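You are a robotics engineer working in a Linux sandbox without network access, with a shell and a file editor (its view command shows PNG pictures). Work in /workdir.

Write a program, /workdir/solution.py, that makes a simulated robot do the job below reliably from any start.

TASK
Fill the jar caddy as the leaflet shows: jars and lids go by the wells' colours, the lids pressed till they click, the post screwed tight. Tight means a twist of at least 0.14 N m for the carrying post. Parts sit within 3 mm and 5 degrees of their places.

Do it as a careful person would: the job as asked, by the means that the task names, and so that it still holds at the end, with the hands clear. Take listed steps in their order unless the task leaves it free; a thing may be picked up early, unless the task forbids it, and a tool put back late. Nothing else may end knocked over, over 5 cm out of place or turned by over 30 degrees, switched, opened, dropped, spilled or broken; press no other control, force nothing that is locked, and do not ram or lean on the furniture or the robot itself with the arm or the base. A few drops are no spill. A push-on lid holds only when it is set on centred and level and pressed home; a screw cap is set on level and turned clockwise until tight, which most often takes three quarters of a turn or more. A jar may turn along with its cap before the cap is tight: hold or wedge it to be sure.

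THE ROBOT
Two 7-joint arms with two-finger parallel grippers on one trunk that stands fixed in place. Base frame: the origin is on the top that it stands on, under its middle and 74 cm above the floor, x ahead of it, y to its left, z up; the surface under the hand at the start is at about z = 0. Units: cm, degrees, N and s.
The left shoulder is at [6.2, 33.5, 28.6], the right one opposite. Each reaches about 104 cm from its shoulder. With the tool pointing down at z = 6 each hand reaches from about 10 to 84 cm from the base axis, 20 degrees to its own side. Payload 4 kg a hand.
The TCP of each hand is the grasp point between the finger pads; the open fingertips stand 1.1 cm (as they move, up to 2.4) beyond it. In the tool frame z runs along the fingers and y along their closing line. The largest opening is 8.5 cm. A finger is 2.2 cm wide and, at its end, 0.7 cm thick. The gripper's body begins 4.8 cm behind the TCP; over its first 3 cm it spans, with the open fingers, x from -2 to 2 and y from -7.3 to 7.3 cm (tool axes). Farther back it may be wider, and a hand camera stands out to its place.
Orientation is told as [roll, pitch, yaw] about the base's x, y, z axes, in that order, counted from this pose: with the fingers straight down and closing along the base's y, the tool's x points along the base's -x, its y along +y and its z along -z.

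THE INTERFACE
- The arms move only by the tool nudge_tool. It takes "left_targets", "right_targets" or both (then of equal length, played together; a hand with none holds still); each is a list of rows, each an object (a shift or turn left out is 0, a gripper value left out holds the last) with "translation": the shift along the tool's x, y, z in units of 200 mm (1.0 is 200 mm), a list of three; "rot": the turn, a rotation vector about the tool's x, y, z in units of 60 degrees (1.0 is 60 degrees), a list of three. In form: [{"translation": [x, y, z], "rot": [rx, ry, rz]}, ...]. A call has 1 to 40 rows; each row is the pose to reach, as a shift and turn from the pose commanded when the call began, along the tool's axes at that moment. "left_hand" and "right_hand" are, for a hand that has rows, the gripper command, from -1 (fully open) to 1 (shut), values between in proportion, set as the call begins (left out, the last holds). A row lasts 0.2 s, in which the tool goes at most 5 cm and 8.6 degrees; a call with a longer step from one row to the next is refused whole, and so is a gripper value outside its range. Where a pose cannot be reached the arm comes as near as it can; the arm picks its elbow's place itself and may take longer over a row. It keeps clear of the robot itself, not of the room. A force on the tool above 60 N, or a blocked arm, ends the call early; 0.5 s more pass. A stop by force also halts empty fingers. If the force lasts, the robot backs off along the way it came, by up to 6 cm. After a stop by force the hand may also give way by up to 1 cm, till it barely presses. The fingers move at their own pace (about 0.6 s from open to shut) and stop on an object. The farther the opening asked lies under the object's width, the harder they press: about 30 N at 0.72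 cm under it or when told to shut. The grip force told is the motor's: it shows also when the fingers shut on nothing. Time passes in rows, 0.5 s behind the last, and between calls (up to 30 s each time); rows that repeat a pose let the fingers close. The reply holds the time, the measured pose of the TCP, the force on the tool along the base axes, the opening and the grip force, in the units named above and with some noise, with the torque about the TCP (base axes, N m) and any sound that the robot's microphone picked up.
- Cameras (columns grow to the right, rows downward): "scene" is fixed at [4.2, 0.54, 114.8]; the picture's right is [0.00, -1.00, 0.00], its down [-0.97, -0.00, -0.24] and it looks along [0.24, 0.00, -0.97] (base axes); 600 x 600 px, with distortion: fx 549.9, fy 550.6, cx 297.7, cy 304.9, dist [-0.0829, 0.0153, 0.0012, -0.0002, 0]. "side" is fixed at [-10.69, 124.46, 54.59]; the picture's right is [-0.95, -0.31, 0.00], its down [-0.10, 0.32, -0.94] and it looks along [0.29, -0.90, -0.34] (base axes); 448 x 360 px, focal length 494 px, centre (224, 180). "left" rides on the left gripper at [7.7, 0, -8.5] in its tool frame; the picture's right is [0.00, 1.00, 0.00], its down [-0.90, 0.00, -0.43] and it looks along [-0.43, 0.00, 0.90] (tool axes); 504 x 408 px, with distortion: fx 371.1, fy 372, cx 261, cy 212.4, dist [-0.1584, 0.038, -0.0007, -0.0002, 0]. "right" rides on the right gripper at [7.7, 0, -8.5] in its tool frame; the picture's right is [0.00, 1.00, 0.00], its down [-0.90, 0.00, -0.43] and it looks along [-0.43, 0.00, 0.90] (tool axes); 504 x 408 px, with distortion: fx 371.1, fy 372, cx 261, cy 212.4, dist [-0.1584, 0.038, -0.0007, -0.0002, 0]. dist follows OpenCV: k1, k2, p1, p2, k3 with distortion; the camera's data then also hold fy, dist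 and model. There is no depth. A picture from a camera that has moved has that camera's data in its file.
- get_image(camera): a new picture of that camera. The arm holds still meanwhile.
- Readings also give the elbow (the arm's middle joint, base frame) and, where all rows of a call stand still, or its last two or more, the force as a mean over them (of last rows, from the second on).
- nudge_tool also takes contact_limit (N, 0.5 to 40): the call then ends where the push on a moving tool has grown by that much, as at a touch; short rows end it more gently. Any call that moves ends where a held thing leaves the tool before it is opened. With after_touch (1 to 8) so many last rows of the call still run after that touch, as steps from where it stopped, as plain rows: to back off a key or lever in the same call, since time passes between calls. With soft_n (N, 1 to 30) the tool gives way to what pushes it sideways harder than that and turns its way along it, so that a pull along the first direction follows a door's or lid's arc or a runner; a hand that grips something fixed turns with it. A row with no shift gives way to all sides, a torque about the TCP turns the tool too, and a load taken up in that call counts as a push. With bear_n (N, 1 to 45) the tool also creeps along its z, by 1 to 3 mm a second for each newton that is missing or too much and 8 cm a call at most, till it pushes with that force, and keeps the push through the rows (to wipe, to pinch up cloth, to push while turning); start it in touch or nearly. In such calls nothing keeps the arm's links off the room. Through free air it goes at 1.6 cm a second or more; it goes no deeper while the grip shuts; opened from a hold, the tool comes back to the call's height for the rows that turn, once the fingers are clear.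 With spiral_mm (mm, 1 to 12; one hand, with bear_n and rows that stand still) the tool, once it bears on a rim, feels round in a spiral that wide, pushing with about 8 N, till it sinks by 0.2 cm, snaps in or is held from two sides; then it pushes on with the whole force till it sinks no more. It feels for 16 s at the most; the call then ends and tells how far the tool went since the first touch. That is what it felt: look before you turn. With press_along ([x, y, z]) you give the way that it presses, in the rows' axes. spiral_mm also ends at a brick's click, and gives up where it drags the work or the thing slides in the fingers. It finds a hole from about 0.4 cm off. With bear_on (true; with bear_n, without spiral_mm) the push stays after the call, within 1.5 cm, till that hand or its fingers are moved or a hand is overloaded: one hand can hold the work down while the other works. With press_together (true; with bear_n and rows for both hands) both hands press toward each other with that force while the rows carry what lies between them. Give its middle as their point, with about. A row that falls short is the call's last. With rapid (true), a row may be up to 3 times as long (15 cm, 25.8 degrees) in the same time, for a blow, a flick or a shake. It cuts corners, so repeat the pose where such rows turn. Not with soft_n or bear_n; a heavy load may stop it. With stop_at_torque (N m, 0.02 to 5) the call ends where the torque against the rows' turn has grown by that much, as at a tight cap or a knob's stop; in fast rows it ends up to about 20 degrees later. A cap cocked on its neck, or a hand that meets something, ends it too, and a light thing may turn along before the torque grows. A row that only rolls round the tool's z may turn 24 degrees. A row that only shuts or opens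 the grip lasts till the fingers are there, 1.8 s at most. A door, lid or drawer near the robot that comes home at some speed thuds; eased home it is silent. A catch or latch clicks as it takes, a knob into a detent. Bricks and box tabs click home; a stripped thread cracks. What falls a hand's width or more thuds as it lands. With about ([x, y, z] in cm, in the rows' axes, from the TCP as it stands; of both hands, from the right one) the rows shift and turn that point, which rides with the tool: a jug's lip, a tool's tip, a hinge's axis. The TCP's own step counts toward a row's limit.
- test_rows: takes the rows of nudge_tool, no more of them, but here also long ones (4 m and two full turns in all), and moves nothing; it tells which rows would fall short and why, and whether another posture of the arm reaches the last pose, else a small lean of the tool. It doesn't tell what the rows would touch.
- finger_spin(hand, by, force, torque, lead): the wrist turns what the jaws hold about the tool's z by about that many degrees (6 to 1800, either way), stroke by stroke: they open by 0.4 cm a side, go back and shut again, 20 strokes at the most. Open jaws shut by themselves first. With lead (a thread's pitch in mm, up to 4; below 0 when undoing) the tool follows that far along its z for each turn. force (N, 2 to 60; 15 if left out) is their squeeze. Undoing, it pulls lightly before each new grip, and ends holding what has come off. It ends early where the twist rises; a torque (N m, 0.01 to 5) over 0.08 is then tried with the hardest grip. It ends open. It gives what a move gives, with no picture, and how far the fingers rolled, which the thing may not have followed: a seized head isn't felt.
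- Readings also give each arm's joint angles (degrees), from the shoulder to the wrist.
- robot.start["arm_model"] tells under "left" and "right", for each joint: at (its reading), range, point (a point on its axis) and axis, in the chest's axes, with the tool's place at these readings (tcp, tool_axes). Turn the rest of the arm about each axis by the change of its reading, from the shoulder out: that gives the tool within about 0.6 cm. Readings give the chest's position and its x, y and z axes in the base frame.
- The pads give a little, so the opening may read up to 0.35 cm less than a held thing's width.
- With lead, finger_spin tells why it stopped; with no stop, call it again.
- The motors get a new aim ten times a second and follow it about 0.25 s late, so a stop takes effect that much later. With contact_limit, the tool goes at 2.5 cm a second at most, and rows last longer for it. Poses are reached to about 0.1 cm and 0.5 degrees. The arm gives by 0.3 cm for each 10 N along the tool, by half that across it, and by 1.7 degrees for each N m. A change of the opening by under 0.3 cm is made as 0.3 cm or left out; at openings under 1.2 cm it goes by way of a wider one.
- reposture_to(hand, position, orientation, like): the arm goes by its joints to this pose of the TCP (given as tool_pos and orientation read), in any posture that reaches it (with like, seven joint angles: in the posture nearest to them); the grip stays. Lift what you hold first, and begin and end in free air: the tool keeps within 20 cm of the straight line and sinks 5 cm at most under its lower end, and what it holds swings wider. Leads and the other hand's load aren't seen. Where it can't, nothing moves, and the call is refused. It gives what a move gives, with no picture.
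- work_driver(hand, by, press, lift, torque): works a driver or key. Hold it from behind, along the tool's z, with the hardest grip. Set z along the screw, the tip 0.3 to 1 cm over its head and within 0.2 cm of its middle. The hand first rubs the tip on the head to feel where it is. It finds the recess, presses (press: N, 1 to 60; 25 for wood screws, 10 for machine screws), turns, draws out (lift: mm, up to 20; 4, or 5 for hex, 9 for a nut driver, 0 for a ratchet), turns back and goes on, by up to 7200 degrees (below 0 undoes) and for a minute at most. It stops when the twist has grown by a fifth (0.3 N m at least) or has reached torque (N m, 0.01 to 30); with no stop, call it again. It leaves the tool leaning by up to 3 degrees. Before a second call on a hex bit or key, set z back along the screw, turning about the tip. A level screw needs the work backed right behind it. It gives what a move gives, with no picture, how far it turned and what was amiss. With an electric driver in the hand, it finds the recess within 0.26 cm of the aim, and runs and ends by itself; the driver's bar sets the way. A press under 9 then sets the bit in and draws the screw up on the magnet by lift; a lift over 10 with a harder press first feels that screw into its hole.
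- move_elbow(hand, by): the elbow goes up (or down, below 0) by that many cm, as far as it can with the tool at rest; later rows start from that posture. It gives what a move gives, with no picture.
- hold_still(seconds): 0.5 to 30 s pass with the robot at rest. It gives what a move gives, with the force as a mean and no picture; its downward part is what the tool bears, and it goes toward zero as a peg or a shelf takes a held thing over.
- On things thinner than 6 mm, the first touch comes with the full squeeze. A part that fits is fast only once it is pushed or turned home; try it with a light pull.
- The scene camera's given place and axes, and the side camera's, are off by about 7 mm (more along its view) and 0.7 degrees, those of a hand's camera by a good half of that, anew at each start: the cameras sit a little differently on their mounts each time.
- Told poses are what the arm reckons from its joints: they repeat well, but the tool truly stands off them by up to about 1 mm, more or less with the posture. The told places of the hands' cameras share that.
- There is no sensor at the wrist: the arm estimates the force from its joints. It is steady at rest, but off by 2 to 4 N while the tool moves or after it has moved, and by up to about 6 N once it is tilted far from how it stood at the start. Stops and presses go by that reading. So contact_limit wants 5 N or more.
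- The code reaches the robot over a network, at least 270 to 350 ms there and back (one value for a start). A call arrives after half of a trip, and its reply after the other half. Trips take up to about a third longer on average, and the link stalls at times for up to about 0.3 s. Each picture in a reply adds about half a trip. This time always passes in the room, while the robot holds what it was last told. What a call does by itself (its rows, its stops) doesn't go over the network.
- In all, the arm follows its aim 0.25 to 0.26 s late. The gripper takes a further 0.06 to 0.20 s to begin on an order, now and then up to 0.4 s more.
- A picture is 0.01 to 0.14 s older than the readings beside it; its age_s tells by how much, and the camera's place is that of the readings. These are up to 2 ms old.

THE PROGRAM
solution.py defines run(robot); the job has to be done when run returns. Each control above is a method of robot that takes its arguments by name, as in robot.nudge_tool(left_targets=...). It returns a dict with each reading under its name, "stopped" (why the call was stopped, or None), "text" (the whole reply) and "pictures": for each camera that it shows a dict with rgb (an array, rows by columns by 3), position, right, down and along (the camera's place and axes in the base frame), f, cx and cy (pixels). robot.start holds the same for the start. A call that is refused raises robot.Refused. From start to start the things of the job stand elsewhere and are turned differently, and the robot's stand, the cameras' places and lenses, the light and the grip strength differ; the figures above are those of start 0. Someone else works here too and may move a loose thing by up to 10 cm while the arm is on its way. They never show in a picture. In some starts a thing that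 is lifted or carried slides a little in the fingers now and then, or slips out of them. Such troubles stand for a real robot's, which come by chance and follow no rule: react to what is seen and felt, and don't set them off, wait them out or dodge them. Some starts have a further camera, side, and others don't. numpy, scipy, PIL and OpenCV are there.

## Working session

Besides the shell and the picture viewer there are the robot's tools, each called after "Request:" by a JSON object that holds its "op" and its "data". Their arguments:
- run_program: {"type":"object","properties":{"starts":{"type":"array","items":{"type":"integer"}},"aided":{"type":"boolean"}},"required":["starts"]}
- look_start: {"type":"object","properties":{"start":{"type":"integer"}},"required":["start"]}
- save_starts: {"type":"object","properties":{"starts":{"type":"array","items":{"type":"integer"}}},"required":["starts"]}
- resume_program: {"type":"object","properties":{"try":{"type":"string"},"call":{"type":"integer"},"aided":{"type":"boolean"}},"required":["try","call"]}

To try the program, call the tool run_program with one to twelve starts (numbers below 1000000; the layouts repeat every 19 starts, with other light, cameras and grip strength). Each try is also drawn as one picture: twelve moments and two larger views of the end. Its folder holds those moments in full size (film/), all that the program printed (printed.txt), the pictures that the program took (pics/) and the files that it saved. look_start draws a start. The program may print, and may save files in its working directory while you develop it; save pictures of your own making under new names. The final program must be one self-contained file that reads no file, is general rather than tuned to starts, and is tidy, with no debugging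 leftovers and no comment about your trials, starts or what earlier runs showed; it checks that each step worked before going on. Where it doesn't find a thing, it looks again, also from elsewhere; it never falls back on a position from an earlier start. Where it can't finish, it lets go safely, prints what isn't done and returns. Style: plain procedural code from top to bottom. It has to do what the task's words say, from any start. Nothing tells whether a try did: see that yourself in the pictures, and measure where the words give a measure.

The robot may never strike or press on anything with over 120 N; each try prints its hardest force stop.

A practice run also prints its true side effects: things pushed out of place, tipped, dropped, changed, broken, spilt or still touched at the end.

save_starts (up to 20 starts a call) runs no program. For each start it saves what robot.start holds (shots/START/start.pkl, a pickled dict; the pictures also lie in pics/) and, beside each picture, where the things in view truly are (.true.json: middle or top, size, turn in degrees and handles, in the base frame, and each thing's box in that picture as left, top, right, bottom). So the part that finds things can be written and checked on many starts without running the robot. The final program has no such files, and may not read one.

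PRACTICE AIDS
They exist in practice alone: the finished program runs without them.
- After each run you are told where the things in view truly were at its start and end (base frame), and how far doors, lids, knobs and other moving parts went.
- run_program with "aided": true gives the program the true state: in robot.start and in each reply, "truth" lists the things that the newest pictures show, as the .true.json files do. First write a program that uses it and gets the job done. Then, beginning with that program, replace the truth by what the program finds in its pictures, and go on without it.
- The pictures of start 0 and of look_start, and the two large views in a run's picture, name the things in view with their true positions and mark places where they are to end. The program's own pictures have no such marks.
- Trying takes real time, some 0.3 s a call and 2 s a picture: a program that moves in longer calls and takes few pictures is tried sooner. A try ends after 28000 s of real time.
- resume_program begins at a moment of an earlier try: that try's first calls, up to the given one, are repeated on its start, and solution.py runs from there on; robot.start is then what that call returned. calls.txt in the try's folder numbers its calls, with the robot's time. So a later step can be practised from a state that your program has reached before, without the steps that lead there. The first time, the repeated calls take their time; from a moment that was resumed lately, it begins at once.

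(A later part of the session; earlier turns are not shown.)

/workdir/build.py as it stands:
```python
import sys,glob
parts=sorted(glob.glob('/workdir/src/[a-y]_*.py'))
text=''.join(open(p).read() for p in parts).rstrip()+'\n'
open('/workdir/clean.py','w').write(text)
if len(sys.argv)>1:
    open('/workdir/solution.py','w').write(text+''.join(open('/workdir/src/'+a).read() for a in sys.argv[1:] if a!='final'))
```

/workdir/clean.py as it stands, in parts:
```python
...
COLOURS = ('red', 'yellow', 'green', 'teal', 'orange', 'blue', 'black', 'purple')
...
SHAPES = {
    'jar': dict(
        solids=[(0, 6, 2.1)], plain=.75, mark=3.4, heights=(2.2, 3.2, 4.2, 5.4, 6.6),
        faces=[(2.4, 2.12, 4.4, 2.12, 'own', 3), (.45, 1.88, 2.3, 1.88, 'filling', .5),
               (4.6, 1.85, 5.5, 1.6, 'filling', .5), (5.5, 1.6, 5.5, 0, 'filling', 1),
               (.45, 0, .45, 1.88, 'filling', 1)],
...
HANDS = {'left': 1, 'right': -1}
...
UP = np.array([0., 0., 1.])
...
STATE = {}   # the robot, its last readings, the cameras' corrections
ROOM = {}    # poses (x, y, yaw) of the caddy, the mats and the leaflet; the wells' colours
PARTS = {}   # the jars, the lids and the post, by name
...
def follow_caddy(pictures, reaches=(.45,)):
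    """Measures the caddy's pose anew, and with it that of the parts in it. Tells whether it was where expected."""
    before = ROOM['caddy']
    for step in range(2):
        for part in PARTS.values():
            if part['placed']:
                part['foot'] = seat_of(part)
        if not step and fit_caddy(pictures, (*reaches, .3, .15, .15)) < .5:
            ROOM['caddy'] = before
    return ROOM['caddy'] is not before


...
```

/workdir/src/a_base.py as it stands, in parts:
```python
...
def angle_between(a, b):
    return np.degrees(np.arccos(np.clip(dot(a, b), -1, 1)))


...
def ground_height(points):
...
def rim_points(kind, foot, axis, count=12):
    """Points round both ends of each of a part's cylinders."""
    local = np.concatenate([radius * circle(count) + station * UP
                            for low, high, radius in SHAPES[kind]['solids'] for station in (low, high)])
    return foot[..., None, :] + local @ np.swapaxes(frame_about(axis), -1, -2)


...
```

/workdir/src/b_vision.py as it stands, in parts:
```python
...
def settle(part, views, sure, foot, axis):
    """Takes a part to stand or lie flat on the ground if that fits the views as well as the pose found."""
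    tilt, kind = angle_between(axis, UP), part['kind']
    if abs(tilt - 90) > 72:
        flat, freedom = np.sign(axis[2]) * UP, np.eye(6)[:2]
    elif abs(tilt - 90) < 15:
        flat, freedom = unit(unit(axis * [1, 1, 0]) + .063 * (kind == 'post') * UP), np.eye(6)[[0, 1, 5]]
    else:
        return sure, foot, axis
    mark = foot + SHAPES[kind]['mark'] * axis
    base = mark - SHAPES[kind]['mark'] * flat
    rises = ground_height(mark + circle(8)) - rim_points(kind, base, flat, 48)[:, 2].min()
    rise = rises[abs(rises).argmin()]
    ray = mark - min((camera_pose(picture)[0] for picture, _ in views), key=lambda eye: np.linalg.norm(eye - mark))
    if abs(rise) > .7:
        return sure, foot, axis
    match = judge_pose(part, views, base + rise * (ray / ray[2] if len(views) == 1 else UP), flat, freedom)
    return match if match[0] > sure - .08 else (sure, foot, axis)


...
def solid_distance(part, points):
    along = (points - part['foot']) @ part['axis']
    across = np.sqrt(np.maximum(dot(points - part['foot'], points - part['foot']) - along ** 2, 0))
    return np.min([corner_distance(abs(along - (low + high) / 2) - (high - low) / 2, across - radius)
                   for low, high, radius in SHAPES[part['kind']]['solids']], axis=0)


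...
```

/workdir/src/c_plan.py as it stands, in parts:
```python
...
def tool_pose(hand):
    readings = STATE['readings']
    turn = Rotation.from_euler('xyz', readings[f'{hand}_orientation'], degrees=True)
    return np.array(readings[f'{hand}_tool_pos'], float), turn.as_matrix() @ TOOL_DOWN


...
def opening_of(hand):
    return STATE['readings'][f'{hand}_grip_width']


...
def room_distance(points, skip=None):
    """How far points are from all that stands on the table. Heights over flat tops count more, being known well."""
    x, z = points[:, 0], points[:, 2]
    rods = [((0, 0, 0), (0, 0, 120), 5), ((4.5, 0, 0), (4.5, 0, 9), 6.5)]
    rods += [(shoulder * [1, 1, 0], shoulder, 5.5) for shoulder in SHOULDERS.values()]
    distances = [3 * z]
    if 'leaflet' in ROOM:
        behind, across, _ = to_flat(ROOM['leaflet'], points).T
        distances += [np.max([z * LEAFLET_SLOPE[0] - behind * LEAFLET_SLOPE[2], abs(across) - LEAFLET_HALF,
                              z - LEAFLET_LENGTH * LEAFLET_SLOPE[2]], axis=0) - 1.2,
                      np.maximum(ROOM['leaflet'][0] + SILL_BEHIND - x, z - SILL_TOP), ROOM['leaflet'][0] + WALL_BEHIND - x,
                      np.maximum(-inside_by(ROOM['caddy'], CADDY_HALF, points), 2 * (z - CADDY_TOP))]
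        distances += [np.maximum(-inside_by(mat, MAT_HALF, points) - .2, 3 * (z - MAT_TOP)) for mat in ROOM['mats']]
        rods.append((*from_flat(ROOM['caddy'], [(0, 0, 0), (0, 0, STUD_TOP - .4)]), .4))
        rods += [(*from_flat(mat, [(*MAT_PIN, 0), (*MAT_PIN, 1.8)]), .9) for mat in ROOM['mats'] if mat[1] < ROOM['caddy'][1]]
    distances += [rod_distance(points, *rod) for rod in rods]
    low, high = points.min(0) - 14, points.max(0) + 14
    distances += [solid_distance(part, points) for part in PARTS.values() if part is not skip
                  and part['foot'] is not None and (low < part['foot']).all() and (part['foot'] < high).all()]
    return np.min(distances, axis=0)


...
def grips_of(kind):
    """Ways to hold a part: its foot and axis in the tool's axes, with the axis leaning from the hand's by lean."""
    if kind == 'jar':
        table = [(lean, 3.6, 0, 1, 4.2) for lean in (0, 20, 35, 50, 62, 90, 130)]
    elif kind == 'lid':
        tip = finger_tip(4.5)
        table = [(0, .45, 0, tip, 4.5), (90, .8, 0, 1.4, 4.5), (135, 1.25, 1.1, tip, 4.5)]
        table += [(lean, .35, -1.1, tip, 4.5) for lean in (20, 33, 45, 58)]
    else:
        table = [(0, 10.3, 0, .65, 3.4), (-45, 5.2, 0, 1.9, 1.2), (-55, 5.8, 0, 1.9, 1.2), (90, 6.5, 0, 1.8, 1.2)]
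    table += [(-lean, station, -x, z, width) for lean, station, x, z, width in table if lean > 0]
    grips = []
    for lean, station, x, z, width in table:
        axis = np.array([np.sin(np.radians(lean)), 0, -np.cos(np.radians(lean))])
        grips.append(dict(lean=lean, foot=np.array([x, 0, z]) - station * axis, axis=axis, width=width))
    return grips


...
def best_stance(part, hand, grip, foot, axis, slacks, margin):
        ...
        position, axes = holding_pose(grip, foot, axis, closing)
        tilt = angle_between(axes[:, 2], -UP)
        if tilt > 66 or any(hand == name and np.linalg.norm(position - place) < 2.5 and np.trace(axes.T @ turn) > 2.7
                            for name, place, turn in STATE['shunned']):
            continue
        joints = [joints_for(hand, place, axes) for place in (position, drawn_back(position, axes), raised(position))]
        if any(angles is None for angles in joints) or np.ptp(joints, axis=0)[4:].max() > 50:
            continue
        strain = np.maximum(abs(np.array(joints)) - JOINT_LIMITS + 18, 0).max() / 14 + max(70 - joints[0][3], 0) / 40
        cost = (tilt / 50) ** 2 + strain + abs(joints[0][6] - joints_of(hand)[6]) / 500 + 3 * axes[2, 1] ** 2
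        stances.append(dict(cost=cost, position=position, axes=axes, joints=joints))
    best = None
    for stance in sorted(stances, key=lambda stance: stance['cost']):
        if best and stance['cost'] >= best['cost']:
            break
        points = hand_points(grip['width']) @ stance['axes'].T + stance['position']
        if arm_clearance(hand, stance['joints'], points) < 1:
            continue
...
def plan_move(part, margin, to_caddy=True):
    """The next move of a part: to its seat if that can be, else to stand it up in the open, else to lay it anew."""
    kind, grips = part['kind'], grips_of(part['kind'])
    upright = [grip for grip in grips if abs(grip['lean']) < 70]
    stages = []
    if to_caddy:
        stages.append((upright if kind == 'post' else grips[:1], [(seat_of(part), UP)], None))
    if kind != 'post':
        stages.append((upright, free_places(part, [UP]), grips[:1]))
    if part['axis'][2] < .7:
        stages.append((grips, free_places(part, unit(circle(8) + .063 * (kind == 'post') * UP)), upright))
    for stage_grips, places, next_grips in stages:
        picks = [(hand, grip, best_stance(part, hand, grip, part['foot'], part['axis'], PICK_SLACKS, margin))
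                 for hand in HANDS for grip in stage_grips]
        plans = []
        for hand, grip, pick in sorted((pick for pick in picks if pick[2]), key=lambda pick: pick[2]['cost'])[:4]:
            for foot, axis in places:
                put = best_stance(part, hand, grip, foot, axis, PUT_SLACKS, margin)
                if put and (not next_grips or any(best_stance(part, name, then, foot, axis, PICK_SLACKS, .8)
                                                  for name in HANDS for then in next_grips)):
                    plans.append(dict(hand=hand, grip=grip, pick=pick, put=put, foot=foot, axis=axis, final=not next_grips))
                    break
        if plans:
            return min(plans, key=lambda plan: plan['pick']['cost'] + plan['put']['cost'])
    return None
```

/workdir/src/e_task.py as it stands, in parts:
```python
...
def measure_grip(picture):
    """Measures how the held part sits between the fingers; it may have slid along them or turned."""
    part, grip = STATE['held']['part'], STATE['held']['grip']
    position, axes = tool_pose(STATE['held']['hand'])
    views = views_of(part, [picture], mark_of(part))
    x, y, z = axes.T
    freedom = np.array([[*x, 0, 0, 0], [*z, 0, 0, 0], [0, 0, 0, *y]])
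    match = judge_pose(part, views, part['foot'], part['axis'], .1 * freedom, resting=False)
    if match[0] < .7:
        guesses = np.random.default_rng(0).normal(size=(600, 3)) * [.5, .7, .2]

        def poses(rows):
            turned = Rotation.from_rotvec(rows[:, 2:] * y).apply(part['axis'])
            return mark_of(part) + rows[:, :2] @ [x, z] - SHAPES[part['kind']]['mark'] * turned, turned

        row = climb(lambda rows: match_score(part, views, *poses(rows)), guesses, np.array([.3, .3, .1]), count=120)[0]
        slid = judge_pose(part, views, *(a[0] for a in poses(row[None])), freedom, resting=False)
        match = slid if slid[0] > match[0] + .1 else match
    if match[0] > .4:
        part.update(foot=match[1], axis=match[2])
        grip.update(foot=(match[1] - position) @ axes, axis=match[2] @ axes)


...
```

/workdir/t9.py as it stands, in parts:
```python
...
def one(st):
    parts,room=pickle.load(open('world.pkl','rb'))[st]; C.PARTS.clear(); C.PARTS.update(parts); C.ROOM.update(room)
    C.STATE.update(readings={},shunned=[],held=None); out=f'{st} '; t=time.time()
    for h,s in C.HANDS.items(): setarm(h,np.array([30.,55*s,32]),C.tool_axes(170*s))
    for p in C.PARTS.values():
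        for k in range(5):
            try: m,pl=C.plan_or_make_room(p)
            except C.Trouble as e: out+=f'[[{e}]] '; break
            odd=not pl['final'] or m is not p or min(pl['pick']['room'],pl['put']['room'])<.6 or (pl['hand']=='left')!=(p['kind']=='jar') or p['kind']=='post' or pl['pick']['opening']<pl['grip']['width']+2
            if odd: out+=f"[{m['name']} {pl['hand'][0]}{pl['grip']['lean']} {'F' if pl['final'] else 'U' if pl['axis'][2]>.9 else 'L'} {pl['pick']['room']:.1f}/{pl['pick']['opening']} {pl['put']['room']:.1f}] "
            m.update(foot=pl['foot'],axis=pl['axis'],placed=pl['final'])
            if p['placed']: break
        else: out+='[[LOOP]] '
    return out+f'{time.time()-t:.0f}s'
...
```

```bash
kill -- -$(cat /tmp/bash_jobs.1000/536da47059bb/pid); cd /workdir; python - <<'E'
s=open('/workdir/src/c_plan.py').read()
s=s.replace("""    distances += [solid_distance(part, points) for part in PARTS.values() if part is not skip
                  and part['foot'] is not None and (low < part['foot']).all() and (part['foot'] < high).all()]
""","""    for part in PARTS.values():
        skipped = skip and part['colour'] == skip['colour'] and (part is skip or part['placed'])
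        if not skipped and part['foot'] is not None and (low < part['foot']).all() and (part['foot'] < high).all():
            distances.append(solid_distance(part, points))
""")
open('/workdir/src/c_plan.py','w').write(s)
E
python build.py; export OMP_NUM_THREADS=1 OPENBLAS_NUM_THREADS=1; sed -i 's/range(5)/range(4)/' t9.py; time timeout 550 python t9.py | cut -c1-520
```

```text
38 [red jar r0 F 1.1/6.4 1.2] [yellow jar l50 U 1.4/6.4 6.0] [orange jar r0 F 4.2/6.4 1.2] [purple jar r20 U 1.4/6.4 6.3] [purple jar r0 F 7.2/6.4 1.2] [red lid l0 F 1.3/6.7 1.4] [green lid l20 U 1.1/6.7 1.1] [green lid l0 F 1.4/6.7 1.2] [blue lid l-20 U 1.1/6.7 1.1] [blue lid l0 F 1.4/6.7 1.2] [post r90 L 0.2/3.4 2.6] [post l-55 F 1.5/3.4 1.2] 7s
20 [red jar r0 F 2.3/6.4 1.2] [yellow jar l-20 U 4.8/6.4 3.4] [yellow jar r0 F 5.2/6.4 1.2] [teal jar l-50 U 1.4/6.4 1.3] [orange jar r0 F 2.3/6.4 1.2] [purple jar r20 U 6.3/6.4 3.9] [red lid l-20 U 1.3/6.7 1.1] [red lid l0 F 0.9/6.7 2.0] [green lid l-20 U 1.9/6.7 1.1] [orange lid l0 F 1.9/6.7 1.7] [blue lid l0 F 1.9/6.7 1.8] [black lid l0 F 1.2/6.7 1.8] [post r-55 F 0.8/3.4 1.1] 8s
21 [yellow jar l-20 U 2.7/6.4 3.2] [yellow jar r0 F 4.5/6.4 1.2] [orange jar r0 F 4.5/6.4 1.2] [purple jar r20 U 1.2/6.4 4.4] [purple jar r0 F 5.1/6.4 1.2] [red lid l0 F 2.1/6.7 2.0] [green lid l0 F 1.9/6.7 2.0] [orange lid l0 F 1.7/6.7 1.7] [blue lid l20 U 1.3/6.7 1.1] [blue lid l0 F 1.4/6.7 1.7] [black lid l0 F 1.1/6.7 1.8] [post r90 L 2.6/3.4 2.6] [post l-55 F 1.5/3.4 0.9] 3s
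22 [yellow jar l-20 U 1.4/6.4 1.7] [yellow jar r0 F 3.2/6.4 1.2] [orange jar l62 U 1.6/6.4 5.2] [purple jar r20 U 2.6/6.4 2.9] [purple jar r0 F 4.3/6.4 1.2] [red lid l0 F 1.4/6.7 2.0] [green lid l20 U 1.0/6.7 1.1] [green lid l0 F 1.2/6.7 2.0] [blue lid l-20 U 1.2/6.7 1.1] [blue lid l0 F 1.2/6.7 1.8] [black lid l0 F 1.1/6.7 1.8] [post r-55 F 1.1/3.4 0.9] 6s
23 [red jar r0 F 2.5/6.4 1.2] [yellow jar l-20 U 2.1/6.4 1.5] [orange jar r0 F 1.2/6.4 1.2] [blue jar r0 F 7.2/6.4 1.2] [purple jar l-35 U 1.4/6.4 1.6] [purple jar r0 F 6.7/6.4 1.2] [red lid l-20 U 1.2/6.7 1.1] [red lid l0 F 1.3/6.7 2.3] [green lid l45 U 1.1/6.7 1.0] [orange lid l0 F 1.3/6.7 2.2] [blue lid l0 F 1.3/6.7 2.1] [black lid l0 F 1.3/6.7 2.1] [post r-55 F 0.5/3.4 1.1] 5s
24 [yellow jar l-20 U 5.4/6.4 3.0] [yellow jar r0 F 3.3/6.4 1.1] [orange jar r0 F 2.4/6.4 1.2] [purple jar r0 F 7.2/6.4 1.2] [red lid l20 U 1.4/6.7 1.1] [green lid l-20 U 1.1/6.7 1.1] [blue lid l0 F 1.3/6.7 1.2] [black lid l0 F 1.3/6.7 1.2] [post r90 L 1.1/3.4 2.6] [post l-55 F 1.5/3.4 1.1] 5s
25 [yellow jar l-20 U 2.7/6.4 2.1] [yellow jar r0 F 4.0/6.4 1.2] [orange jar r0 F 6.7/6.4 1.2] [purple jar r-20 U 1.2/6.4 5.4] [purple jar r0 F 4.0/6.4 1.2] [red lid l20 U 1.1/6.7 1.1] [red lid l0 F 1.4/6.7 2.0] [green lid r-20 U 1.1/6.7 1.1] [green lid l0 F 1.4/6.7 2.0] [blue lid l0 F 1.3/6.7 1.7] [post l-45 F 1.0/3.4 0.9] 5s
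26 [red jar r0 F 1.3/6.4 1.2] [yellow jar l-35 U 3.1/6.4 4.2] [yellow jar r0 F 4.2/6.4 1.2] [orange jar r0 F 4.5/6.4 1.2] [purple jar r0 F 3.7/6.4 1.2] [red lid l0 F 1.3/6.7 2.0] [green lid l-20 U 0.9/6.7 1.1] [green lid l0 F 1.1/6.7 2.0] [blue lid l-20 U 1.2/6.7 1.1] [blue lid l0 F 1.1/6.7 1.7] [black lid l0 F 1.3/6.7 1.8] [post l-55 F 1.5/3.4 1.1] 5s
27 [yellow jar r20 U 2.1/6.4 4.8] [yellow jar r0 F 3.3/6.4 1.2] [orange jar r20 U 2.2/6.4 4.8] [orange jar r0 F 3.3/6.4 1.2] [black jar l90 L 0.3/5.1 2.7] [black jar l62 U 0.9/6.4 4.0] [purple jar r0 F 7.2/6.4 1.2] [red lid l0 F 1.3/6.7 1.4] [green lid r-45 U 1.0/6.7 1.0] [blue lid l0 F 1.3/6.7 1.2] [post r90 L 0.6/2.1 2.6] [post l-55 F 1.5/3.4 0.9] 9s
28 [yellow jar r-90 L 0.6/6.4 2.7] [yellow jar r62 U 1.5/6.4 1.1] [yellow jar r0 F 1.9/6.4 1.2] [orange jar r90 L 2.5/6.4 2.7] [orange jar l62 U 1.5/6.4 4.5] [black jar r0 F 2.2/6.4 1.1] [purple jar r20 U 3.5/6.4 4.4] [purple jar r0 F 7.0/6.4 1.2] [red lid l20 U 1.1/6.7 1.1] [red lid l0 F 1.4/6.7 2.3] [green lid r-20 U 1.1/6.7 1.1] [green lid l0 F 1.4/6.7 2.1] [blue lid r-20 U 1.1/6.7 1.1] [post r-55 F 1.4/3.4 1.1] 8s
48 [purple jar l-20 U 1.9/6.4 2.9] [yellow jar l-130 L 0.5/5.1 0.9] [yellow jar l-50 U 1.3/6.4 1.5] [orange jar r0 F 2.7/6.4 1.2] [red lid l0 F 0.9/6.7 1.4] [green lid l20 U 1.1/6.7 1.1] [green lid l0 F 1.4/6.7 1.2] [blue lid l20 U 1.3/6.7 1.1] [blue lid l0 F 1.3/6.7 1.2] [black lid l0 F 1.3/6.7 1.2] [post l-90 L 0.3/2.1 2.6] [post r-55 F 1.4/3.4 1.2] 9s
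30 [yellow jar l-20 U 1.6/6.4 2.2] [orange jar r20 U 2.6/6.4 3.6] [orange jar r0 F 4.1/6.4 1.2] [purple jar l-20 U 6.3/6.4 2.2] [red lid l0 F 1.1/6.7 2.3] [green lid r-45 U 0.9/6.7 1.0] [orange lid l0 F 0.7/6.7 2.2] [blue lid l-20 U -0.1/6.7 1.1] [black lid l0 F 1.3/6.7 1.7] [purple lid r0 F 0.6/6.7 2.1] [post r0 F 6.7/5.6 4.3] 12s
31 [yellow jar l-35 U 3.8/6.4 2.6] [orange jar r20 U 3.2/6.4 5.1] [blue jar l-20 U 1.9/6.4 5.4] [black jar l90 L 2.2/6.4 2.6] [black jar l-50 U 1.4/6.4 1.4] [purple jar l-20 U 6.3/6.4 6.3] [red lid l0 F 1.3/6.7 1.4] [green lid l-20 U 0.9/6.7 1.1] [green lid l0 F 1.3/6.7 1.2] [orange lid l0 F 1.3/6.7 1.4] [blue lid l0 F 1.3/6.7 1.2] [post l-55 F 0.5/2.7 1.1] 9s
32 [red jar r0 F 3.9/6.4 1.2] [yellow jar r20 U 5.3/6.4 6.1] [yellow jar r0 F 3.3/6.4 1.2] [orange jar r0 F 4.8/6.4 1.2] [purple jar l-130 L 1.4/6.4 1.4] [purple jar l62 U 1.5/6.4 0.6] [purple jar r0 F 6.2/6.4 1.2] [red lid l20 U 1.1/6.7 1.1] [red lid l0 F 1.4/6.7 2.0] [green lid r-33 U 1.5/6.7 1.1] [green lid l0 F 1.4/6.7 2.0] [blue lid r-20 U 1.1/6.7 1.1] [post r-55 F 0.7/3.4 0.9] 6s
33 [orange jar r0 F 5.1/6.4 1.2] [purple jar l-20 U 6.3/6.4 2.2] [red lid l0 F 1.3/6.7 2.0] [green lid l0 F 1.3/6.7 2.0] [orange lid l0 F 1.3/6.7 1.8] [blue lid l0 F 1.3/6.7 1.8] [post l-55 F 1.5/3.4 1.1] 2s
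34 [red jar r0 F 1.1/6.4 1.2] [yellow jar r0 F 3.8/6.4 1.1] [green jar r0 F 1.0/6.4 1.2] [orange jar r-90 L 1.8/6.4 2.7] [orange jar l62 U 1.5/6.4 5.6] [purple jar r-20 U 1.3/6.4 4.1] [red lid l0 F 1.3/6.7 2.0] [green lid r-20 U 1.1/6.7 1.1] [green lid l0 F 1.1/6.7 2.0] [blue lid r-33 U 1.1/6.7 1.1] [blue lid l0 F 1.4/6.7 1.7] [post r-55 F 1.2/3.4 1.1] 7s
35 [red jar r0 F 4.8/6.4 1.2] [yellow jar r-20 U 2.3/6.4 2.7] [teal jar r0 F 1.8/6.4 1.2] [orange jar r0 F 1.4/6.4 1.2] [purple jar r0 F 7.2/6.4 1.2] [red lid l-20 U 1.0/6.7 1.1] [red lid l0 F 1.4/6.7 2.3] [green lid r-33 U 1.1/6.7 1.1] [green lid l0 F 1.4/6.7 2.0] [blue lid r-33 U 1.0/6.7 1.0] [post r-55 F 1.5/3.4 1.1] 5s
36 [orange jar r-20 U 4.2/6.4 4.0] [orange jar r0 F 3.8/6.4 1.2] [purple jar r20 U 4.8/6.4 5.4] [red lid l0 F 1.4/6.7 2.0] [green lid l0 F 1.3/6.7 2.0] [orange lid l0 F 1.3/6.7 1.7] [blue lid l0 F 1.1/6.7 1.7] [black lid l0 F 1.3/6.7 1.8] [post r90 L -0.1/2.7 2.6] [post r-55 F 1.4/3.4 1.1] 3s
37 [yellow jar l-35 U 3.6/6.4 1.2] [orange jar r0 F 3.6/6.4 1.2] [purple jar r20 U 4.3/6.4 4.6] [purple jar r0 F 7.0/6.4 1.2] [red lid l0 F 1.4/6.7 1.4] [green lid l0 F 1.3/6.7 1.2] [blue lid r-45 U 1.0/6.7 1.0] [post r-55 F 0.5/3.4 1.1] 4s
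real	0m59.998s
user	1m57.378s
sys	0m0.072s
```

```bash
cd /workdir; python - <<'E'
s=open('/workdir/src/c_plan.py').read()
s=s.replace("""[(lean, 3.6, 0, 1, 4.2) for lean in (0, 20, 35, 50, 62, 90, 130)]""","""[(lean, 3.6 + .3 * (lean > 0), 0, 1, 4.2) for lean in (0, 12, 22, 35, 50, 62, 90, 130)]""")
s=s.replace("""[(lean, .35, -1.1, tip, 4.5) for lean in (20, 33, 45, 58)]""","""[(lean, .55, .18 / np.sin(np.radians(lean)) - 1.1, tip, 4.5) for lean in (12, 22, 34, 46, 58)]""")
s=s.replace("(90, 6.5, 0, 1.8, 1.2)]","(90, 6.5, 0, 1.8, 1.2),\n                 (90, 3.8, 0, 1.9, 1.2), (90, 10.3, 0, 1.4, 3.4)]")
s=s.replace("""    upright = [grip for grip in grips if abs(grip['lean']) < 70]
""","""    upright = [grip for grip in grips if abs(grip['lean']) < 70]
    direct = [grip for grip in upright if kind == 'post' or abs(grip['lean']) < (40 if kind == 'jar' else 25)]
""").replace("(upright if kind == 'post' else grips[:1], [(seat_of","(direct, [(seat_of")
s=s.replace("""        cost = (tilt / 50) ** 2 + strain + abs(""","""        strain += max(-HANDS[hand] * position[1] - 8, 0) / 25
        cost = (tilt / 50) ** 2 + strain + abs(""").replace("JOINT_LIMITS + 18, 0).max() / 14","JOINT_LIMITS + 14, 0).max() / 15")
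open('/workdir/src/c_plan.py','w').write(s)
s=open('/workdir/src/b_vision.py').read()
s=s.replace("""    tilt, kind = angle_between(axis, UP), part['kind']
""","""    tilt, kind = angle_between(axis, UP), part['kind']
    rim = rim_points(kind, foot, axis, 48)
    foot = foot + UP * max(ground_height(rim).min() - rim[:, 2].min(), 0)
""")
open('/workdir/src/b_vision.py','w').write(s)
E
cat > src/z_dev.py <<'E'


# ================= development logging
import pickle, time, copy, traceback
np.set_printoptions(precision=2, suppress=True, linewidth=200)
DEV = dict(log=open('log.txt', 'w'), pics=[], truth={}, calls=0)
JAR = dict(zip(COLOURS, ['chilli', 'lemon zest', 'pistachio', 'caper', 'cumin', 'salt', 'pepper', 'garlic']))
def log(*a):
    print(f"{DEV['calls']} {STATE['readings'].get('time_s')}", *a, file=DEV['log'], flush=True)
def terr(part, foot, axis):
    t = DEV['truth'].get(JAR[part['colour']] + ' jar' if part['kind'] == 'jar' else part['name'])
    if not t or foot is None: return ''
    return f"err {foot + axis * SHAPES[part['kind']]['solids'][0][1] / 2 - t['centre']} tilt {angle_between(axis, UP):.0f}/{t['tilt']}"
def wrap(name, after, before=None):
    f = globals()[name]
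    def g(*a, **k):
        b = before(*a, **k) if before else None
        r = f(*a, **k); after(r, b, *a, **k); return r
    globals()[name] = g
_command = command
def command(control, **k):
    DEV['calls'] += 1
    try: r = _command(control, **k)
    except Trouble as e:
        log('!!', control, e, STATE['readings'].get('stopped')); raise
    if control == 'get_image':
        DEV['truth'] = {t['name']: t for t in r.get('truth') or []}; h = k['camera']
        DEV['pics'].append(dict(call=DEV['calls'], hand=h, raw={a: b for a, b in r['pictures'][h].items() if a != 'rgb'}, opening=opening_of(h), pose=tool_pose(h), truth=DEV['truth'],
            PARTS=copy.deepcopy(PARTS), ROOM=copy.deepcopy(ROOM), mount=copy.deepcopy(STATE['mount']), white=dict(STATE['white']), held=copy.deepcopy(STATE['held'])))
    elif r.get('heard') or (r.get('stopped') and 'contact_limit' not in k) or control == 'finger_spin' or 'bear_n' in k:
        h = k.get('hand') or ('left' if 'left_targets' in k else 'right')
        log('  ', control, {a: b for a, b in k.items() if 'targets' not in a and a not in ('like', 'orientation', 'position')}, r.get('heard'), r.get('stopped'), r.get(h + '_tool_pos'), r.get(h + '_contact_force'), r.get(h + '_ft_torque') if control == 'finger_spin' else '', r.get('fingers rolled', ''))
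    return r
_print = print
def print(*a, **k):
    if 'file' not in k: log('PRINT', *a)
    _print(*a, **k)
wrap('plan_or_make_room', lambda r, b, p: log('PLAN', r[0]['name'], r[1]['hand'], r[1]['grip']['lean'], 'final' if r[1]['final'] else f"to {r[1]['foot']} {r[1]['axis']}", 'from', r[0]['foot'], r[0]['axis'], f"room {r[1]['pick']['room']:.1f}/{r[1]['pick']['opening']} {r[1]['put']['room']:.1f}"))
wrap('track_part', lambda r, b, p, pics: log('  track', p['name'], f'{r[0]:.2f}', None if r[1] is None else r[1] - p['foot'], terr(p, r[1], r[2])))
wrap('measure_grip', lambda r, b, pic: log('  grip', f"{r:.2f}" if r else r, STATE['held']['grip']['foot'] - b['foot'], f"{angle_between(STATE['held']['grip']['axis'], b['axis']):.1f}", 'w', opening_of(pic['hand']), terr(STATE['held']['part'], STATE['held']['part']['foot'], STATE['held']['part']['axis'])), lambda pic: dict(STATE['held']['grip']))
wrap('fit_caddy', lambda r, b, *a, **k: log('  caddy', f'{r:.2f}', ROOM['caddy'] - b, *([ROOM['caddy'], STATE['mount']] if k else [])), lambda *a, **k: ROOM['caddy'].copy())
wrap('feel_down', lambda r, b, h, *a: log('  feel', f'{r[0]:.2f}', r[1], STATE['readings'][h + '_contact_force']))
wrap('lose', lambda r, b, p: log('  LOST', p['name'], p['last']))
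wrap('find_parts', lambda r, b, *a: log('  find', [(n, None if PARTS[n]['foot'] is None else PARTS[n]['foot']) for n in b if len(b) < 6 or PARTS[n]['foot'] is None]), lambda *a: [n for n, p in PARTS.items() if p['foot'] is None])
_run = run
def run(robot):
    try: _run(robot)
    except Exception:
        log(traceback.format_exc()); raise
    finally:
        log('END cpu', round(time.process_time())); pickle.dump(DEV['pics'], open('pics.pkl', 'wb'))
E
sed -i 's/^        grip.update(foot=(match\[1\] - position) @ axes, axis=match\[2\] @ axes)/&\n    return match[0]/' src/e_task.py
python build.py z_dev.py; export OMP_NUM_THREADS=1 OPENBLAS_NUM_THREADS=1; time timeout 550 python t9.py | sed 's/ [0-9.-]*\/[0-9.]* [0-9.]*\]/]/g' | cut -c1-330
```

```text
38 [yellow jar l50 U] [purple jar r-12 F] [blue lid l-22 F] [post r90 L] [post r-55 F] 11s
20 [teal jar l-50 U] [red lid l12 F] [green lid l-12 F] [post r-55 F] 8s
21 [blue lid l12 F] [post r-90 L] [post l-55 F] 9s
22 [orange jar l62 U] [purple jar r12 F] [red lid l0 F] [green lid l22 F] [blue lid l-12 F] [post r-55 F] 7s
23 [orange jar r0 F] [red lid l22 F] [green lid r-34 U] [post r-55 F] 7s
24 [red lid l12 F] [green lid l-22 F] [post r90 L] [post l-55 F] 7s
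25 [orange jar r0 F] [purple jar r-22 F] [red lid l12 F] [post l-45 F] 6s
26 [green lid l-22 F] [blue lid l12 F] [post l-55 F] 7s
27 [orange jar r12 F] [black jar l90 L] [black jar l62 U] [green lid l-22 F] [post r90 L] [post r-55 F] 14s
28 [yellow jar r-90 L] [yellow jar r62 U] [orange jar r90 L] [orange jar l62 U] [black jar r0 F] [purple jar r12 F] [red lid l22 F] [post r-55 F] 9s
48 [purple jar l-22 U] [yellow jar l-130 L] [yellow jar l62 U] [red lid l-12 F] [blue lid l22 F] [post r90 L] [post r-55 F] 13s
30 [orange jar r12 F] [red lid l0 F] [orange lid l-12 F] [blue lid l12 F] [post r0 F] 22s
31 [black jar l90 L] [black jar l-50 U] [red lid l0 F] [green lid l-22 F] [post r-55 F] 12s
32 [red jar r0 F] [orange jar r0 F] [purple jar l-130 L] [purple jar l62 U] [red lid l22 F] [post r-55 F] 9s
33 [red lid l0 F] [green lid l0 F] [black lid l0 F] [purple lid l0 F] [post l-55 F] 5s
34 [red jar r0 F] [yellow jar r0 F] [orange jar r-90 L] [orange jar l62 U] [purple jar r-22 F] [blue lid r-34 U] [post r-55 F] 12s
35 [red jar r0 F] [yellow jar r-12 F] [orange jar r0 F] [red lid l-12 F] [post r-55 F] 6s
36 [orange jar r-22 F] [red lid l0 F] [blue lid l0 F] [post r90 L] [post r-55 F] 7s
37 [red lid l0 F] [blue lid l-22 F] [post r-55 F] 8s
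real	1m32.496s
user	2m59.533s
sys	0m0.072s
```

Request:
{"op": "run_program", "data": {"starts": [0,33], "aided": true}}

```text
start 0: the program ran to its end; ended at 1114 s after 463 calls; force stops 0; side effects: none; picture: runs/014_start0/film.png
truly, at the start (base frame, cm): jar caddy middle [34.9, -2.3, 2.3], turned -14.0 degrees; caper jar middle [40.4, 33.8, 3.8], turned 103.0 degrees; pistachio jar middle [43.2, 27.6, 3.8], turned -102.0 degrees; lemon zest jar middle [26.2, 46.5, 2.1], turned -8.0 degrees; chilli jar middle [34.7, 19.0, 3.8], turned -171.0 degrees; garlic jar middle [17.0, 27.5, 3.0], turned 83.0 degrees; pepper jar middle [46.2, 16.8, 3.8], turned -90.0 degrees; salt jar middle [37.0, 27.2, 3.8], turned -90.0 degrees; cumin jar middle [28.0, 18.7, 3.8], turned -90.0 degrees; teal lid middle [40.1, -44.1, 1.6], turned -22.0 degrees; green lid middle [28.0, -35.3, 1.6], turned -71.0 degrees; yellow lid middle [47.3, -33.0, 1.6], turned -115.0 degrees; red lid middle [28.0, -23.7, 1.6], turned 90.0 degrees; purple lid middle [43.6, -21.7, 1.6], turned 108.0 degrees; black lid middle [37.0, -23.7, 1.6], turned 90.0 degrees; blue lid middle [15.9, -30.3, 0.8], turned -5.0 degrees
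truly, at the end (base frame, cm): jar caddy middle [34.8, -2.4, 2.3], turned -14.0 degrees; caper jar middle [26.5, 3.8, 4.3], turned 60.0 degrees; pistachio jar middle [32.7, 2.3, 4.3], turned 108.0 degrees; lemon zest jar middle [39.0, 0.8, 4.3], turned -17.0 degrees; chilli jar middle [45.2, -0.7, 4.3], turned -155.0 degrees; garlic jar middle [24.5, -4.1, 4.3], turned -172.0 degrees; pepper jar middle [30.8, -5.6, 4.3], turned -123.0 degrees; salt jar middle [37.0, -7.1, 4.3], turned -135.0 degrees; cumin jar middle [43.3, -8.6, 4.3], turned -75.0 degrees; teal lid middle [26.5, 3.8, 7.1], turned 54.0 degrees; green lid middle [32.7, 2.3, 7.1], turned 4.0 degrees; yellow lid middle [39.0, 0.8, 7.1], turned -12.0 degrees; red lid middle [45.2, -0.7, 7.1], turned 90.0 degrees; purple lid middle [24.5, -4.1, 7.1], turned 153.0 degrees; black lid middle [30.8, -5.6, 7.1], turned 120.0 degrees; blue lid middle [37.0, -7.1, 7.1], turned -95.0 degrees
the green jar didn't go in
the black jar didn't go in
The caddy is filled.

start 33: the program ran to its end; ended at 909 s after 379 calls; force stops 0; side effects: none; picture: runs/014_start33/film.png
truly, at the start (base frame, cm): jar caddy middle [35.8, 12.2, 2.3], turned -97.0 degrees; caper jar middle [36.6, 50.7, 3.8], turned -96.0 degrees; pistachio jar middle [44.6, 38.7, 3.8], turned 104.0 degrees; lemon zest jar middle [28.8, 55.7, 3.8], turned 59.0 degrees; chilli jar middle [34.6, 37.5, 3.8], turned 169.0 degrees; garlic jar middle [26.7, 43.2, 3.8], turned -96.0 degrees; pepper jar middle [44.7, 30.5, 3.8], turned 100.0 degrees; salt jar middle [43.1, 47.4, 3.8], turned 4.0 degrees; cumin jar middle [26.3, 31.4, 3.8], turned -133.0 degrees; teal lid middle [40.2, -29.3, 1.6], turned 160.0 degrees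; green lid middle [22.0, -26.8, 1.6], turned 72.0 degrees; yellow lid middle [42.0, -15.9, 1.6], turned -99.0 degrees; red lid middle [26.0, -9.3, 1.6], turned 91.0 degrees; purple lid middle [44.0, -9.1, 1.6], turned 91.0 degrees; black lid middle [35.0, -9.2, 1.6], turned 91.0 degrees; blue lid middle [26.1, -17.8, 1.6], turned 91.0 degrees
truly, at the end (base frame, cm): jar caddy middle [35.8, 12.3, 2.3], turned -97.0 degrees; caper jar middle [41.1, 21.4, 4.3], turned -156.0 degrees; pistachio jar middle [40.3, 15.0, 4.3], turned 58.0 degrees; lemon zest jar middle [39.5, 8.6, 4.3], turned -16.0 degrees; chilli jar middle [38.8, 2.2, 4.3], turned 95.0 degrees; garlic jar middle [33.0, 22.3, 4.3], turned 174.0 degrees; pepper jar middle [32.2, 16.0, 4.3], turned 70.0 degrees; salt jar middle [31.4, 9.6, 4.3], turned -40.0 degrees; cumin jar middle [30.6, 3.3, 4.3], turned -59.0 degrees; teal lid middle [41.1, 21.4, 7.1], turned -65.0 degrees; green lid middle [40.3, 15.0, 7.1], turned -93.0 degrees; yellow lid middle [39.5, 8.6, 7.1], turned -114.0 degrees; red lid middle [38.8, 2.2, 7.1], turned 108.0 degrees; purple lid middle [33.0, 22.3, 7.1], turned 137.0 degrees; black lid middle [32.2, 16.0, 7.1], turned 106.0 degrees; blue lid middle [31.4, 9.6, 7.1], turned 47.0 degrees
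the post doesn't stand on the stud
there is no way to take the post
there is no way to take the post
there is no way to take the post
there is no way to take the post
there is no way to take the post
there is no way to take the post
there is no way to take the post
Not done: post
```

```bash
cd /workdir; cut -c1-200 runs/014_start0/log.txt | head -90; echo; tail -22 runs/014_start0/log.txt | cut -c1-260;  echo; tail -22 runs/014_start33/log.txt | head -15 | cut -c1-260
```

```text
54 140.8   caddy 0.99 [-0.16 -0.05 -0.22] [ 34.87  -2.31 166.46] {'left': array([ 0.01,  0.22,  0.13, -0.43,  0.08, -0.11]), 'right': array([0.02, 0.17, 0.53, 0.29, 0.53, 0.37])}
54 140.8   find []
54 140.8 PLAN red jar left 0 final from [34.68 19.05  0.8 ] [0. 0. 1.] room 1.3/6.4 1.2
57 163.3   track red jar 0.99 [0.02 0.01 0.  ] err [-0.01  0.06  0.  ] tilt 0/0
64 175.2   grip 1.09 [0.04 0.   0.04] 0.1 w 4.16 err [ 0.05  0.06 -0.03] tilt 0/0
64 175.2   caddy 0.93 [-0.03  0.   -0.  ]
66 183.5   feel 0.00 True [2.0, 1.1, 1.3]
68 186.8 PLAN yellow jar left 50 to [31.   48.61  0.  ] [0. 0. 1.] from [25.74 43.62  2.1 ] [0.14 0.99 0.  ] room 1.4/6.4 3.4
71 194.7   track yellow jar 0.95 [ 0.12  0.11 -0.  ] err [ 0.02  0.21 -0.  ] tilt 90/90
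78 213.7   grip 0.72 [ 0.01 -0.    0.04] 0.9 w 4.12 err [ 0.04 -0.08  0.13] tilt 1/1
80 219.9   feel 0.20 True [1.8, 1.5, 0.5]
82 223.7 PLAN yellow jar left 12 final from [31.03 48.61  0.  ] [0. 0. 1.] room 5.2/6.4 1.3
85 228.9   track yellow jar 1.01 [-0.07  0.03  0.  ] err [-0.05  0.04  0.  ] tilt 0/0
92 242.9   grip 1.06 [0.05 0.   0.08] 0.0 w 4.19 err [ 0.02 -0.03 -0.01] tilt 0/0
92 242.9   caddy 0.91 [ 0.01 -0.01 -0.  ]
94 251.0   feel 0.02 True [0.2, 1.5, 1.8]
96 254.4 PLAN green jar left 0 final from [43.21 27.64  0.8 ] [0. 0. 1.] room 1.7/6.4 1.1
99 262.2   track green jar 1.02 [ 0.03 -0.06  0.72] err [-0.1   0.07  0.71] tilt 3/0
106 277.9   grip 0.81 [ 0.43 -0.   -0.11] 1.8 w 4.16 err [0.35 0.04 0.88] tilt 2/3
106 277.9   caddy 0.93 [-0.02  0.04  0.02]
108 281.8   feel 2.66 True [0.2, 2.0, 1.5]
111 284.4   grip 0.85 [ 0.03  0.   -0.03] 0.4 w 4.16 err [0.34 0.03 0.85] tilt 2/2
111 284.4   caddy 0.93 [ 0.01 -0.    0.01]
113 288.3   feel 2.67 True [-0.5, 0.6, 0.2]
116 290.8   grip 0.88 [ 0.03  0.   -0.03] 0.4 w 4.16 err [0.39 0.01 0.9 ] tilt 1/2
116 290.8   caddy 0.93 [ 0.01 -0.01 -0.01]
118 294.5   feel 2.71 True [1.5, 3.2, 1.2]
118 294.5 PRINT the green jar didn't go in
121 297.9   grip 0.88 [-0.08  0.    0.06] 0.8 w 4.16 err [0.33 0.24 0.82] tilt 1/0
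123 302.6   feel 0.88 True [0.3, 2.8, 2.0]
125 306.2 PLAN green jar left 0 final from [36.96 18.61  0.8 ] [0. 0. 1.] room 1.8/6.4 1.1
128 309.5   track green jar 0.91 [-0.28 -0.11  0.  ] err [-0.02  0.1   0.  ] tilt 0/0
135 321.0   grip 0.95 [0.08 0.   0.04] 0.5 w 4.16 err [ 0.03 -0.06  0.05] tilt 1/0
135 321.0   caddy 0.93 [ 0.02 -0.04  0.01]
137 328.8   feel 0.08 True [0.3, 2.5, 2.4]
139 332.3 PLAN teal jar left 0 final from [40.4  33.85  0.8 ] [0. 0. 1.] room 3.5/6.4 1.2
142 337.7   track teal jar 0.79 [-0.09 -0.01  0.  ] err [-0.09  0.03  0.  ] tilt 0/0
149 350.6   grip 0.95 [ 0.16 -0.    0.03] 0.0 w 4.12 err [ 0.02 -0.04  0.04] tilt 0/0
149 350.6   caddy 0.92 [-0.02  0.01  0.02]
151 358.6   feel 0.03 True [1.0, 2.5, 1.2]
153 362.2 PLAN orange jar left -12 final from [28.   18.73  0.8 ] [0. 0. 1.] room 5.3/6.4 1.1
156 367.0   track orange jar 1.02 [0. 0. 0.] err [0.   0.03 0.  ] tilt 0/0
163 379.8   grip 0.91 [-0.   -0.    0.01] 0.3 w 4.19 err [-0.03 -0.04 -0.04] tilt 0/0
163 379.8   caddy 0.91 [-0.02  0.01 -0.04]
165 388.1   feel 0.01 True [1.3, 2.4, 1.9]
167 391.4 PLAN blue jar left 0 final from [37.   27.25  0.8 ] [0. 0. 1.] room 5.7/6.4 1.1
170 397.2   track blue jar 1.05 [-0.03  0.01  0.  ] err [-0.02  0.05  0.  ] tilt 0/0
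177 409.2   grip 0.88 [-0.04 -0.    0.08] 0.4 w 4.19 err [ 0.01 -0.01 -0.06] tilt 0/0
177 409.2   caddy 0.89 [0.02 0.   0.  ]
179 417.3   feel 0.05 True [1.0, 2.0, 1.3]
181 420.7 PLAN black jar left 0 final from [46.28 16.88  0.8 ] [0. 0. 1.] room 4.5/6.4 1.2
184 425.1   track black jar 0.97 [0.34 0.14 0.72] err [0.24 0.17 0.72] tilt 3/0
191 436.8   grip 0.83 [-0.07  0.   -0.07] 1.8 w 4.16 err [ 0.36 -0.04  0.78] tilt 2/4
191 436.8   caddy 0.89 [-0.01 -0.    0.  ]
193 440.7   feel 2.57 True [0.5, 3.6, 1.3]
196 443.2   grip 0.85 [-0.01  0.   -0.04] 0.5 w 4.16 err [ 0.43 -0.04  0.81] tilt 2/4
196 443.2   caddy 0.88 [-0.01  0.02 -0.02]
198 447.1   feel 2.60 True [0.3, 2.0, -0.3]
201 449.7   grip 0.84 [ 0.02  0.   -0.03] 0.5 w 4.16 err [ 0.45 -0.05  0.86] tilt 3/4
201 449.7   caddy 0.89 [ 0.02 -0.   -0.01]
203 453.5   feel 2.64 True [0.6, 3.1, 1.6]
203 453.5 PRINT the black jar didn't go in
206 457.4   grip 0.95 [-0.17  0.    0.03] 1.2 w 4.16 err [0.22 0.29 0.78] tilt 1/2
208 462.3   feel 0.85 True [-0.6, 1.8, 1.5]
210 465.7 PLAN black jar left 0 final from [33.98 18.64  0.8 ] [0. 0. 1.] room 7.2/6.4 1.2
213 469.1   track black jar 0.95 [-0.04  0.12  0.58] err [0.09 0.17 0.58] tilt 3/0
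220 480.9   grip 0.87 [ 0.06 -0.    0.04] 1.4 w 4.25 err [0.32 0.1  0.63] tilt 2/3
220 480.9   caddy 0.91 [-0.01  0.01  0.02]
222 485.3   feel 2.33 True [0.0, 2.5, 0.5]
223 494.4    nudge_tool {'bear_n': 10, 'spiral_mm': 4} None stopped in row 3 (left hand): it sank and bears again, or is held from two sides; the commanded pose is now the measured one [30.93, -5.48, 
225 497.8 PLAN purple jar left -35 final from [17.   27.55  0.  ] [0. 0. 1.] room 4.7/6.4 0.6
228 504.8   track purple jar 0.82 [ 0.03 -0.03  0.  ] err [0.04 0.02 0.  ] tilt 0/0
235 518.8   grip 1.03 [0.17 0.   0.01] 0.1 w 4.19 err [0.03 0.12 0.01] tilt 0/1
235 518.8   caddy 0.80 [ 0.    0.01 -0.02]
237 527.1   feel -0.02 True [1.7, 1.4, 0.6]
239 530.9 PLAN red lid right -12 final from [ 28.06 -23.66   0.8 ] [0. 0. 1.] room 1.1/6.7 1.3
243 543.1   track red lid 0.92 [-0.03 -0.04  0.  ] err [ 0.03 -0.01  0.  ] tilt 0/0
250 556.2   grip 0.86 [-0.08 -0.   -0.04] 0.2 w 4.55 err [0.05 0.   0.  ] tilt 0/0
250 556.2   caddy 0.80 [ 0.03 -0.07 -0.02]
252 562.6   feel 0.12 True [-1.5, -0.6, 2.0]
256 570.7   feel 0.07 True [0.5, 0.2, 2.5]
257 573.1    nudge_tool {'bear_n': 45} snap None [45.26, -0.45, 10.25] [-8.7, -8.5, 45.2]  
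261 577.2 PLAN yellow lid right 0 final from [ 47.34 -33.02   0.8 ] [0. 0. 1.] room 1.3/6.7 1.2
264 584.5   track yellow lid 0.86 [-0.02  0.02  0.  ] err [0.03 0.   0.  ] tilt 0/0
271 598.0   grip 0.82 [ 0.1   0.   -0.01] 0.3 w 4.52 err [-0.   -0.02 -0.02] tilt 0/0
271 598.0   caddy 0.85 [0.02 0.03 0.16]
273 604.8   feel 0.06 True [-0.7, -0.3, 1.4]
277 613.6   feel 0.08 True [-0.5, -0.7, 1.0]
278 616.0    nudge_tool {'bear_n': 45} snap None [39.1, 1.1, 10.24] [-8.7, -9.7, 44.5]  
282 620.2 PLAN green lid right -22 final from [ 28.08 -35.25   0.8 ] [0. 0. 1.] room 1.1/6.7 1.1

397 846.0    nudge_tool {'bear_n': 45} snap None [30.87, -5.42, 10.25] [-6.4, -7.5, 43.5]  
401 850.1 PLAN purple lid right 0 final from [ 43.65 -21.63   0.8 ] [0. 0. 1.] room 1.3/6.7 1.2
404 854.9   track purple lid 0.74 [-0.    0.02  0.  ] err [0.05 0.09 0.  ] tilt 0/0
411 867.5   grip 0.84 [-0.05  0.    0.01] 0.1 w 4.55 err [ 0.02  0.05 -0.01] tilt 0/0
411 867.5   caddy 0.87 [-0.02 -0.01  0.04]
413 873.9   feel 0.10 True [-1.1, 0.2, 1.2]
417 881.8   feel 0.10 True [-1.6, -0.9, 0.6]
418 884.2    nudge_tool {'bear_n': 45} snap None [24.69, -3.91, 10.24] [-5.1, -7.3, 45.0]  
422 888.5 PLAN post right 90 to [ 37.37 -30.52   1.92] [0.71 0.71 0.06] from [ 46.13 -36.09   1.91] [ 0.81 -0.58 -0.02] room 1.2/3.4 2.6
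425 895.2   track post 1.11 [-0.16  0.05 -0.42] 
432 909.5   grip 0.93 [ 0.02 -0.    0.06] 0.1 w 1.15 
434 916.0   feel 0.12 True [-0.2, 1.0, 0.3]
436 919.7 PLAN post right -55 final from [ 37.47 -30.51   1.92] [0.71 0.71 0.06] room 1.5/3.4 1.1
439 932.9   track post 0.85 [-0.22 -0.19  0.02] 
448 954.4   grip 0.83 [-0.42 -0.   -0.02] 2.7 w 1.15 
448 954.4   caddy 0.72 [ 0.01  0.07 -0.04]
450 960.2   feel 0.12 True [1.1, 3.5, -2.5]
457 973.8   track post 1.02 [-0.11 -0.2  -0.45] 
459 1044.9    finger_spin {'hand': 'right', 'by': 1800, 'force': 20, 'torque': 0.25, 'lead': 1.25} None None [34.89, -2.36, 14.34] [-2.0, -0.4, -0.8] [0.17, -0.16, -0.04] 920.0
460 1100.5    finger_spin {'hand': 'right', 'by': 1800, 'force': 20, 'torque': 0.25, 'lead': 1.25} None the twist at the wrist rose to the torque asked for [34.87, -2.37, 14.2] [-1.4, -0.1, -2.1] [0.13, -0.09, -0.16] 502.0
463 1113.8 PRINT The caddy is filled.
463 1113.8 END cpu 39

344 779.1   feel 0.10 True [0.3, -0.4, 0.5]
345 781.6    nudge_tool {'bear_n': 45} snap None [33.07, 22.41, 10.29] [-7.4, -16.3, 46.2]  
349 786.1 PLAN post right -55 final from [ 45.76 -27.9    2.09] [0.3  0.95 0.06] room 1.9/3.4 1.1
352 799.4   track post 0.81 [ 0.   -0.21 -0.15] 
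359 817.9   grip 0.83 [-0.5   0.    0.38] 2.8 w 1.19 
359 817.9   caddy 0.70 [ 0.04  0.12 -0.02]
361 823.5   feel 0.82 True [1.5, 0.2, -2.3]
362 828.3    nudge_tool {'bear_n': 10, 'spiral_mm': 4} None stopped in row 3 (right hand): it sank and bears again, or is held from two sides; the commanded pose is now the measured one [35.84, 12.45, 10.37] [0.4, -1.6, -2.5]  
369 843.2   track post 0.75 [-3.6   0.6   0.52] 
369 843.2   LOST post [35.88 12.38 13.85]
369 843.2 PRINT the post doesn't stand on the stud
378 875.2   caddy 0.92 [-0.04 -0.09  0.01]
378 875.2   find [('post', array([58.14, 35.48,  1.05]))]
378 875.2 PRINT there is no way to take the post
378 875.2 PRINT there is no way to take the post
```

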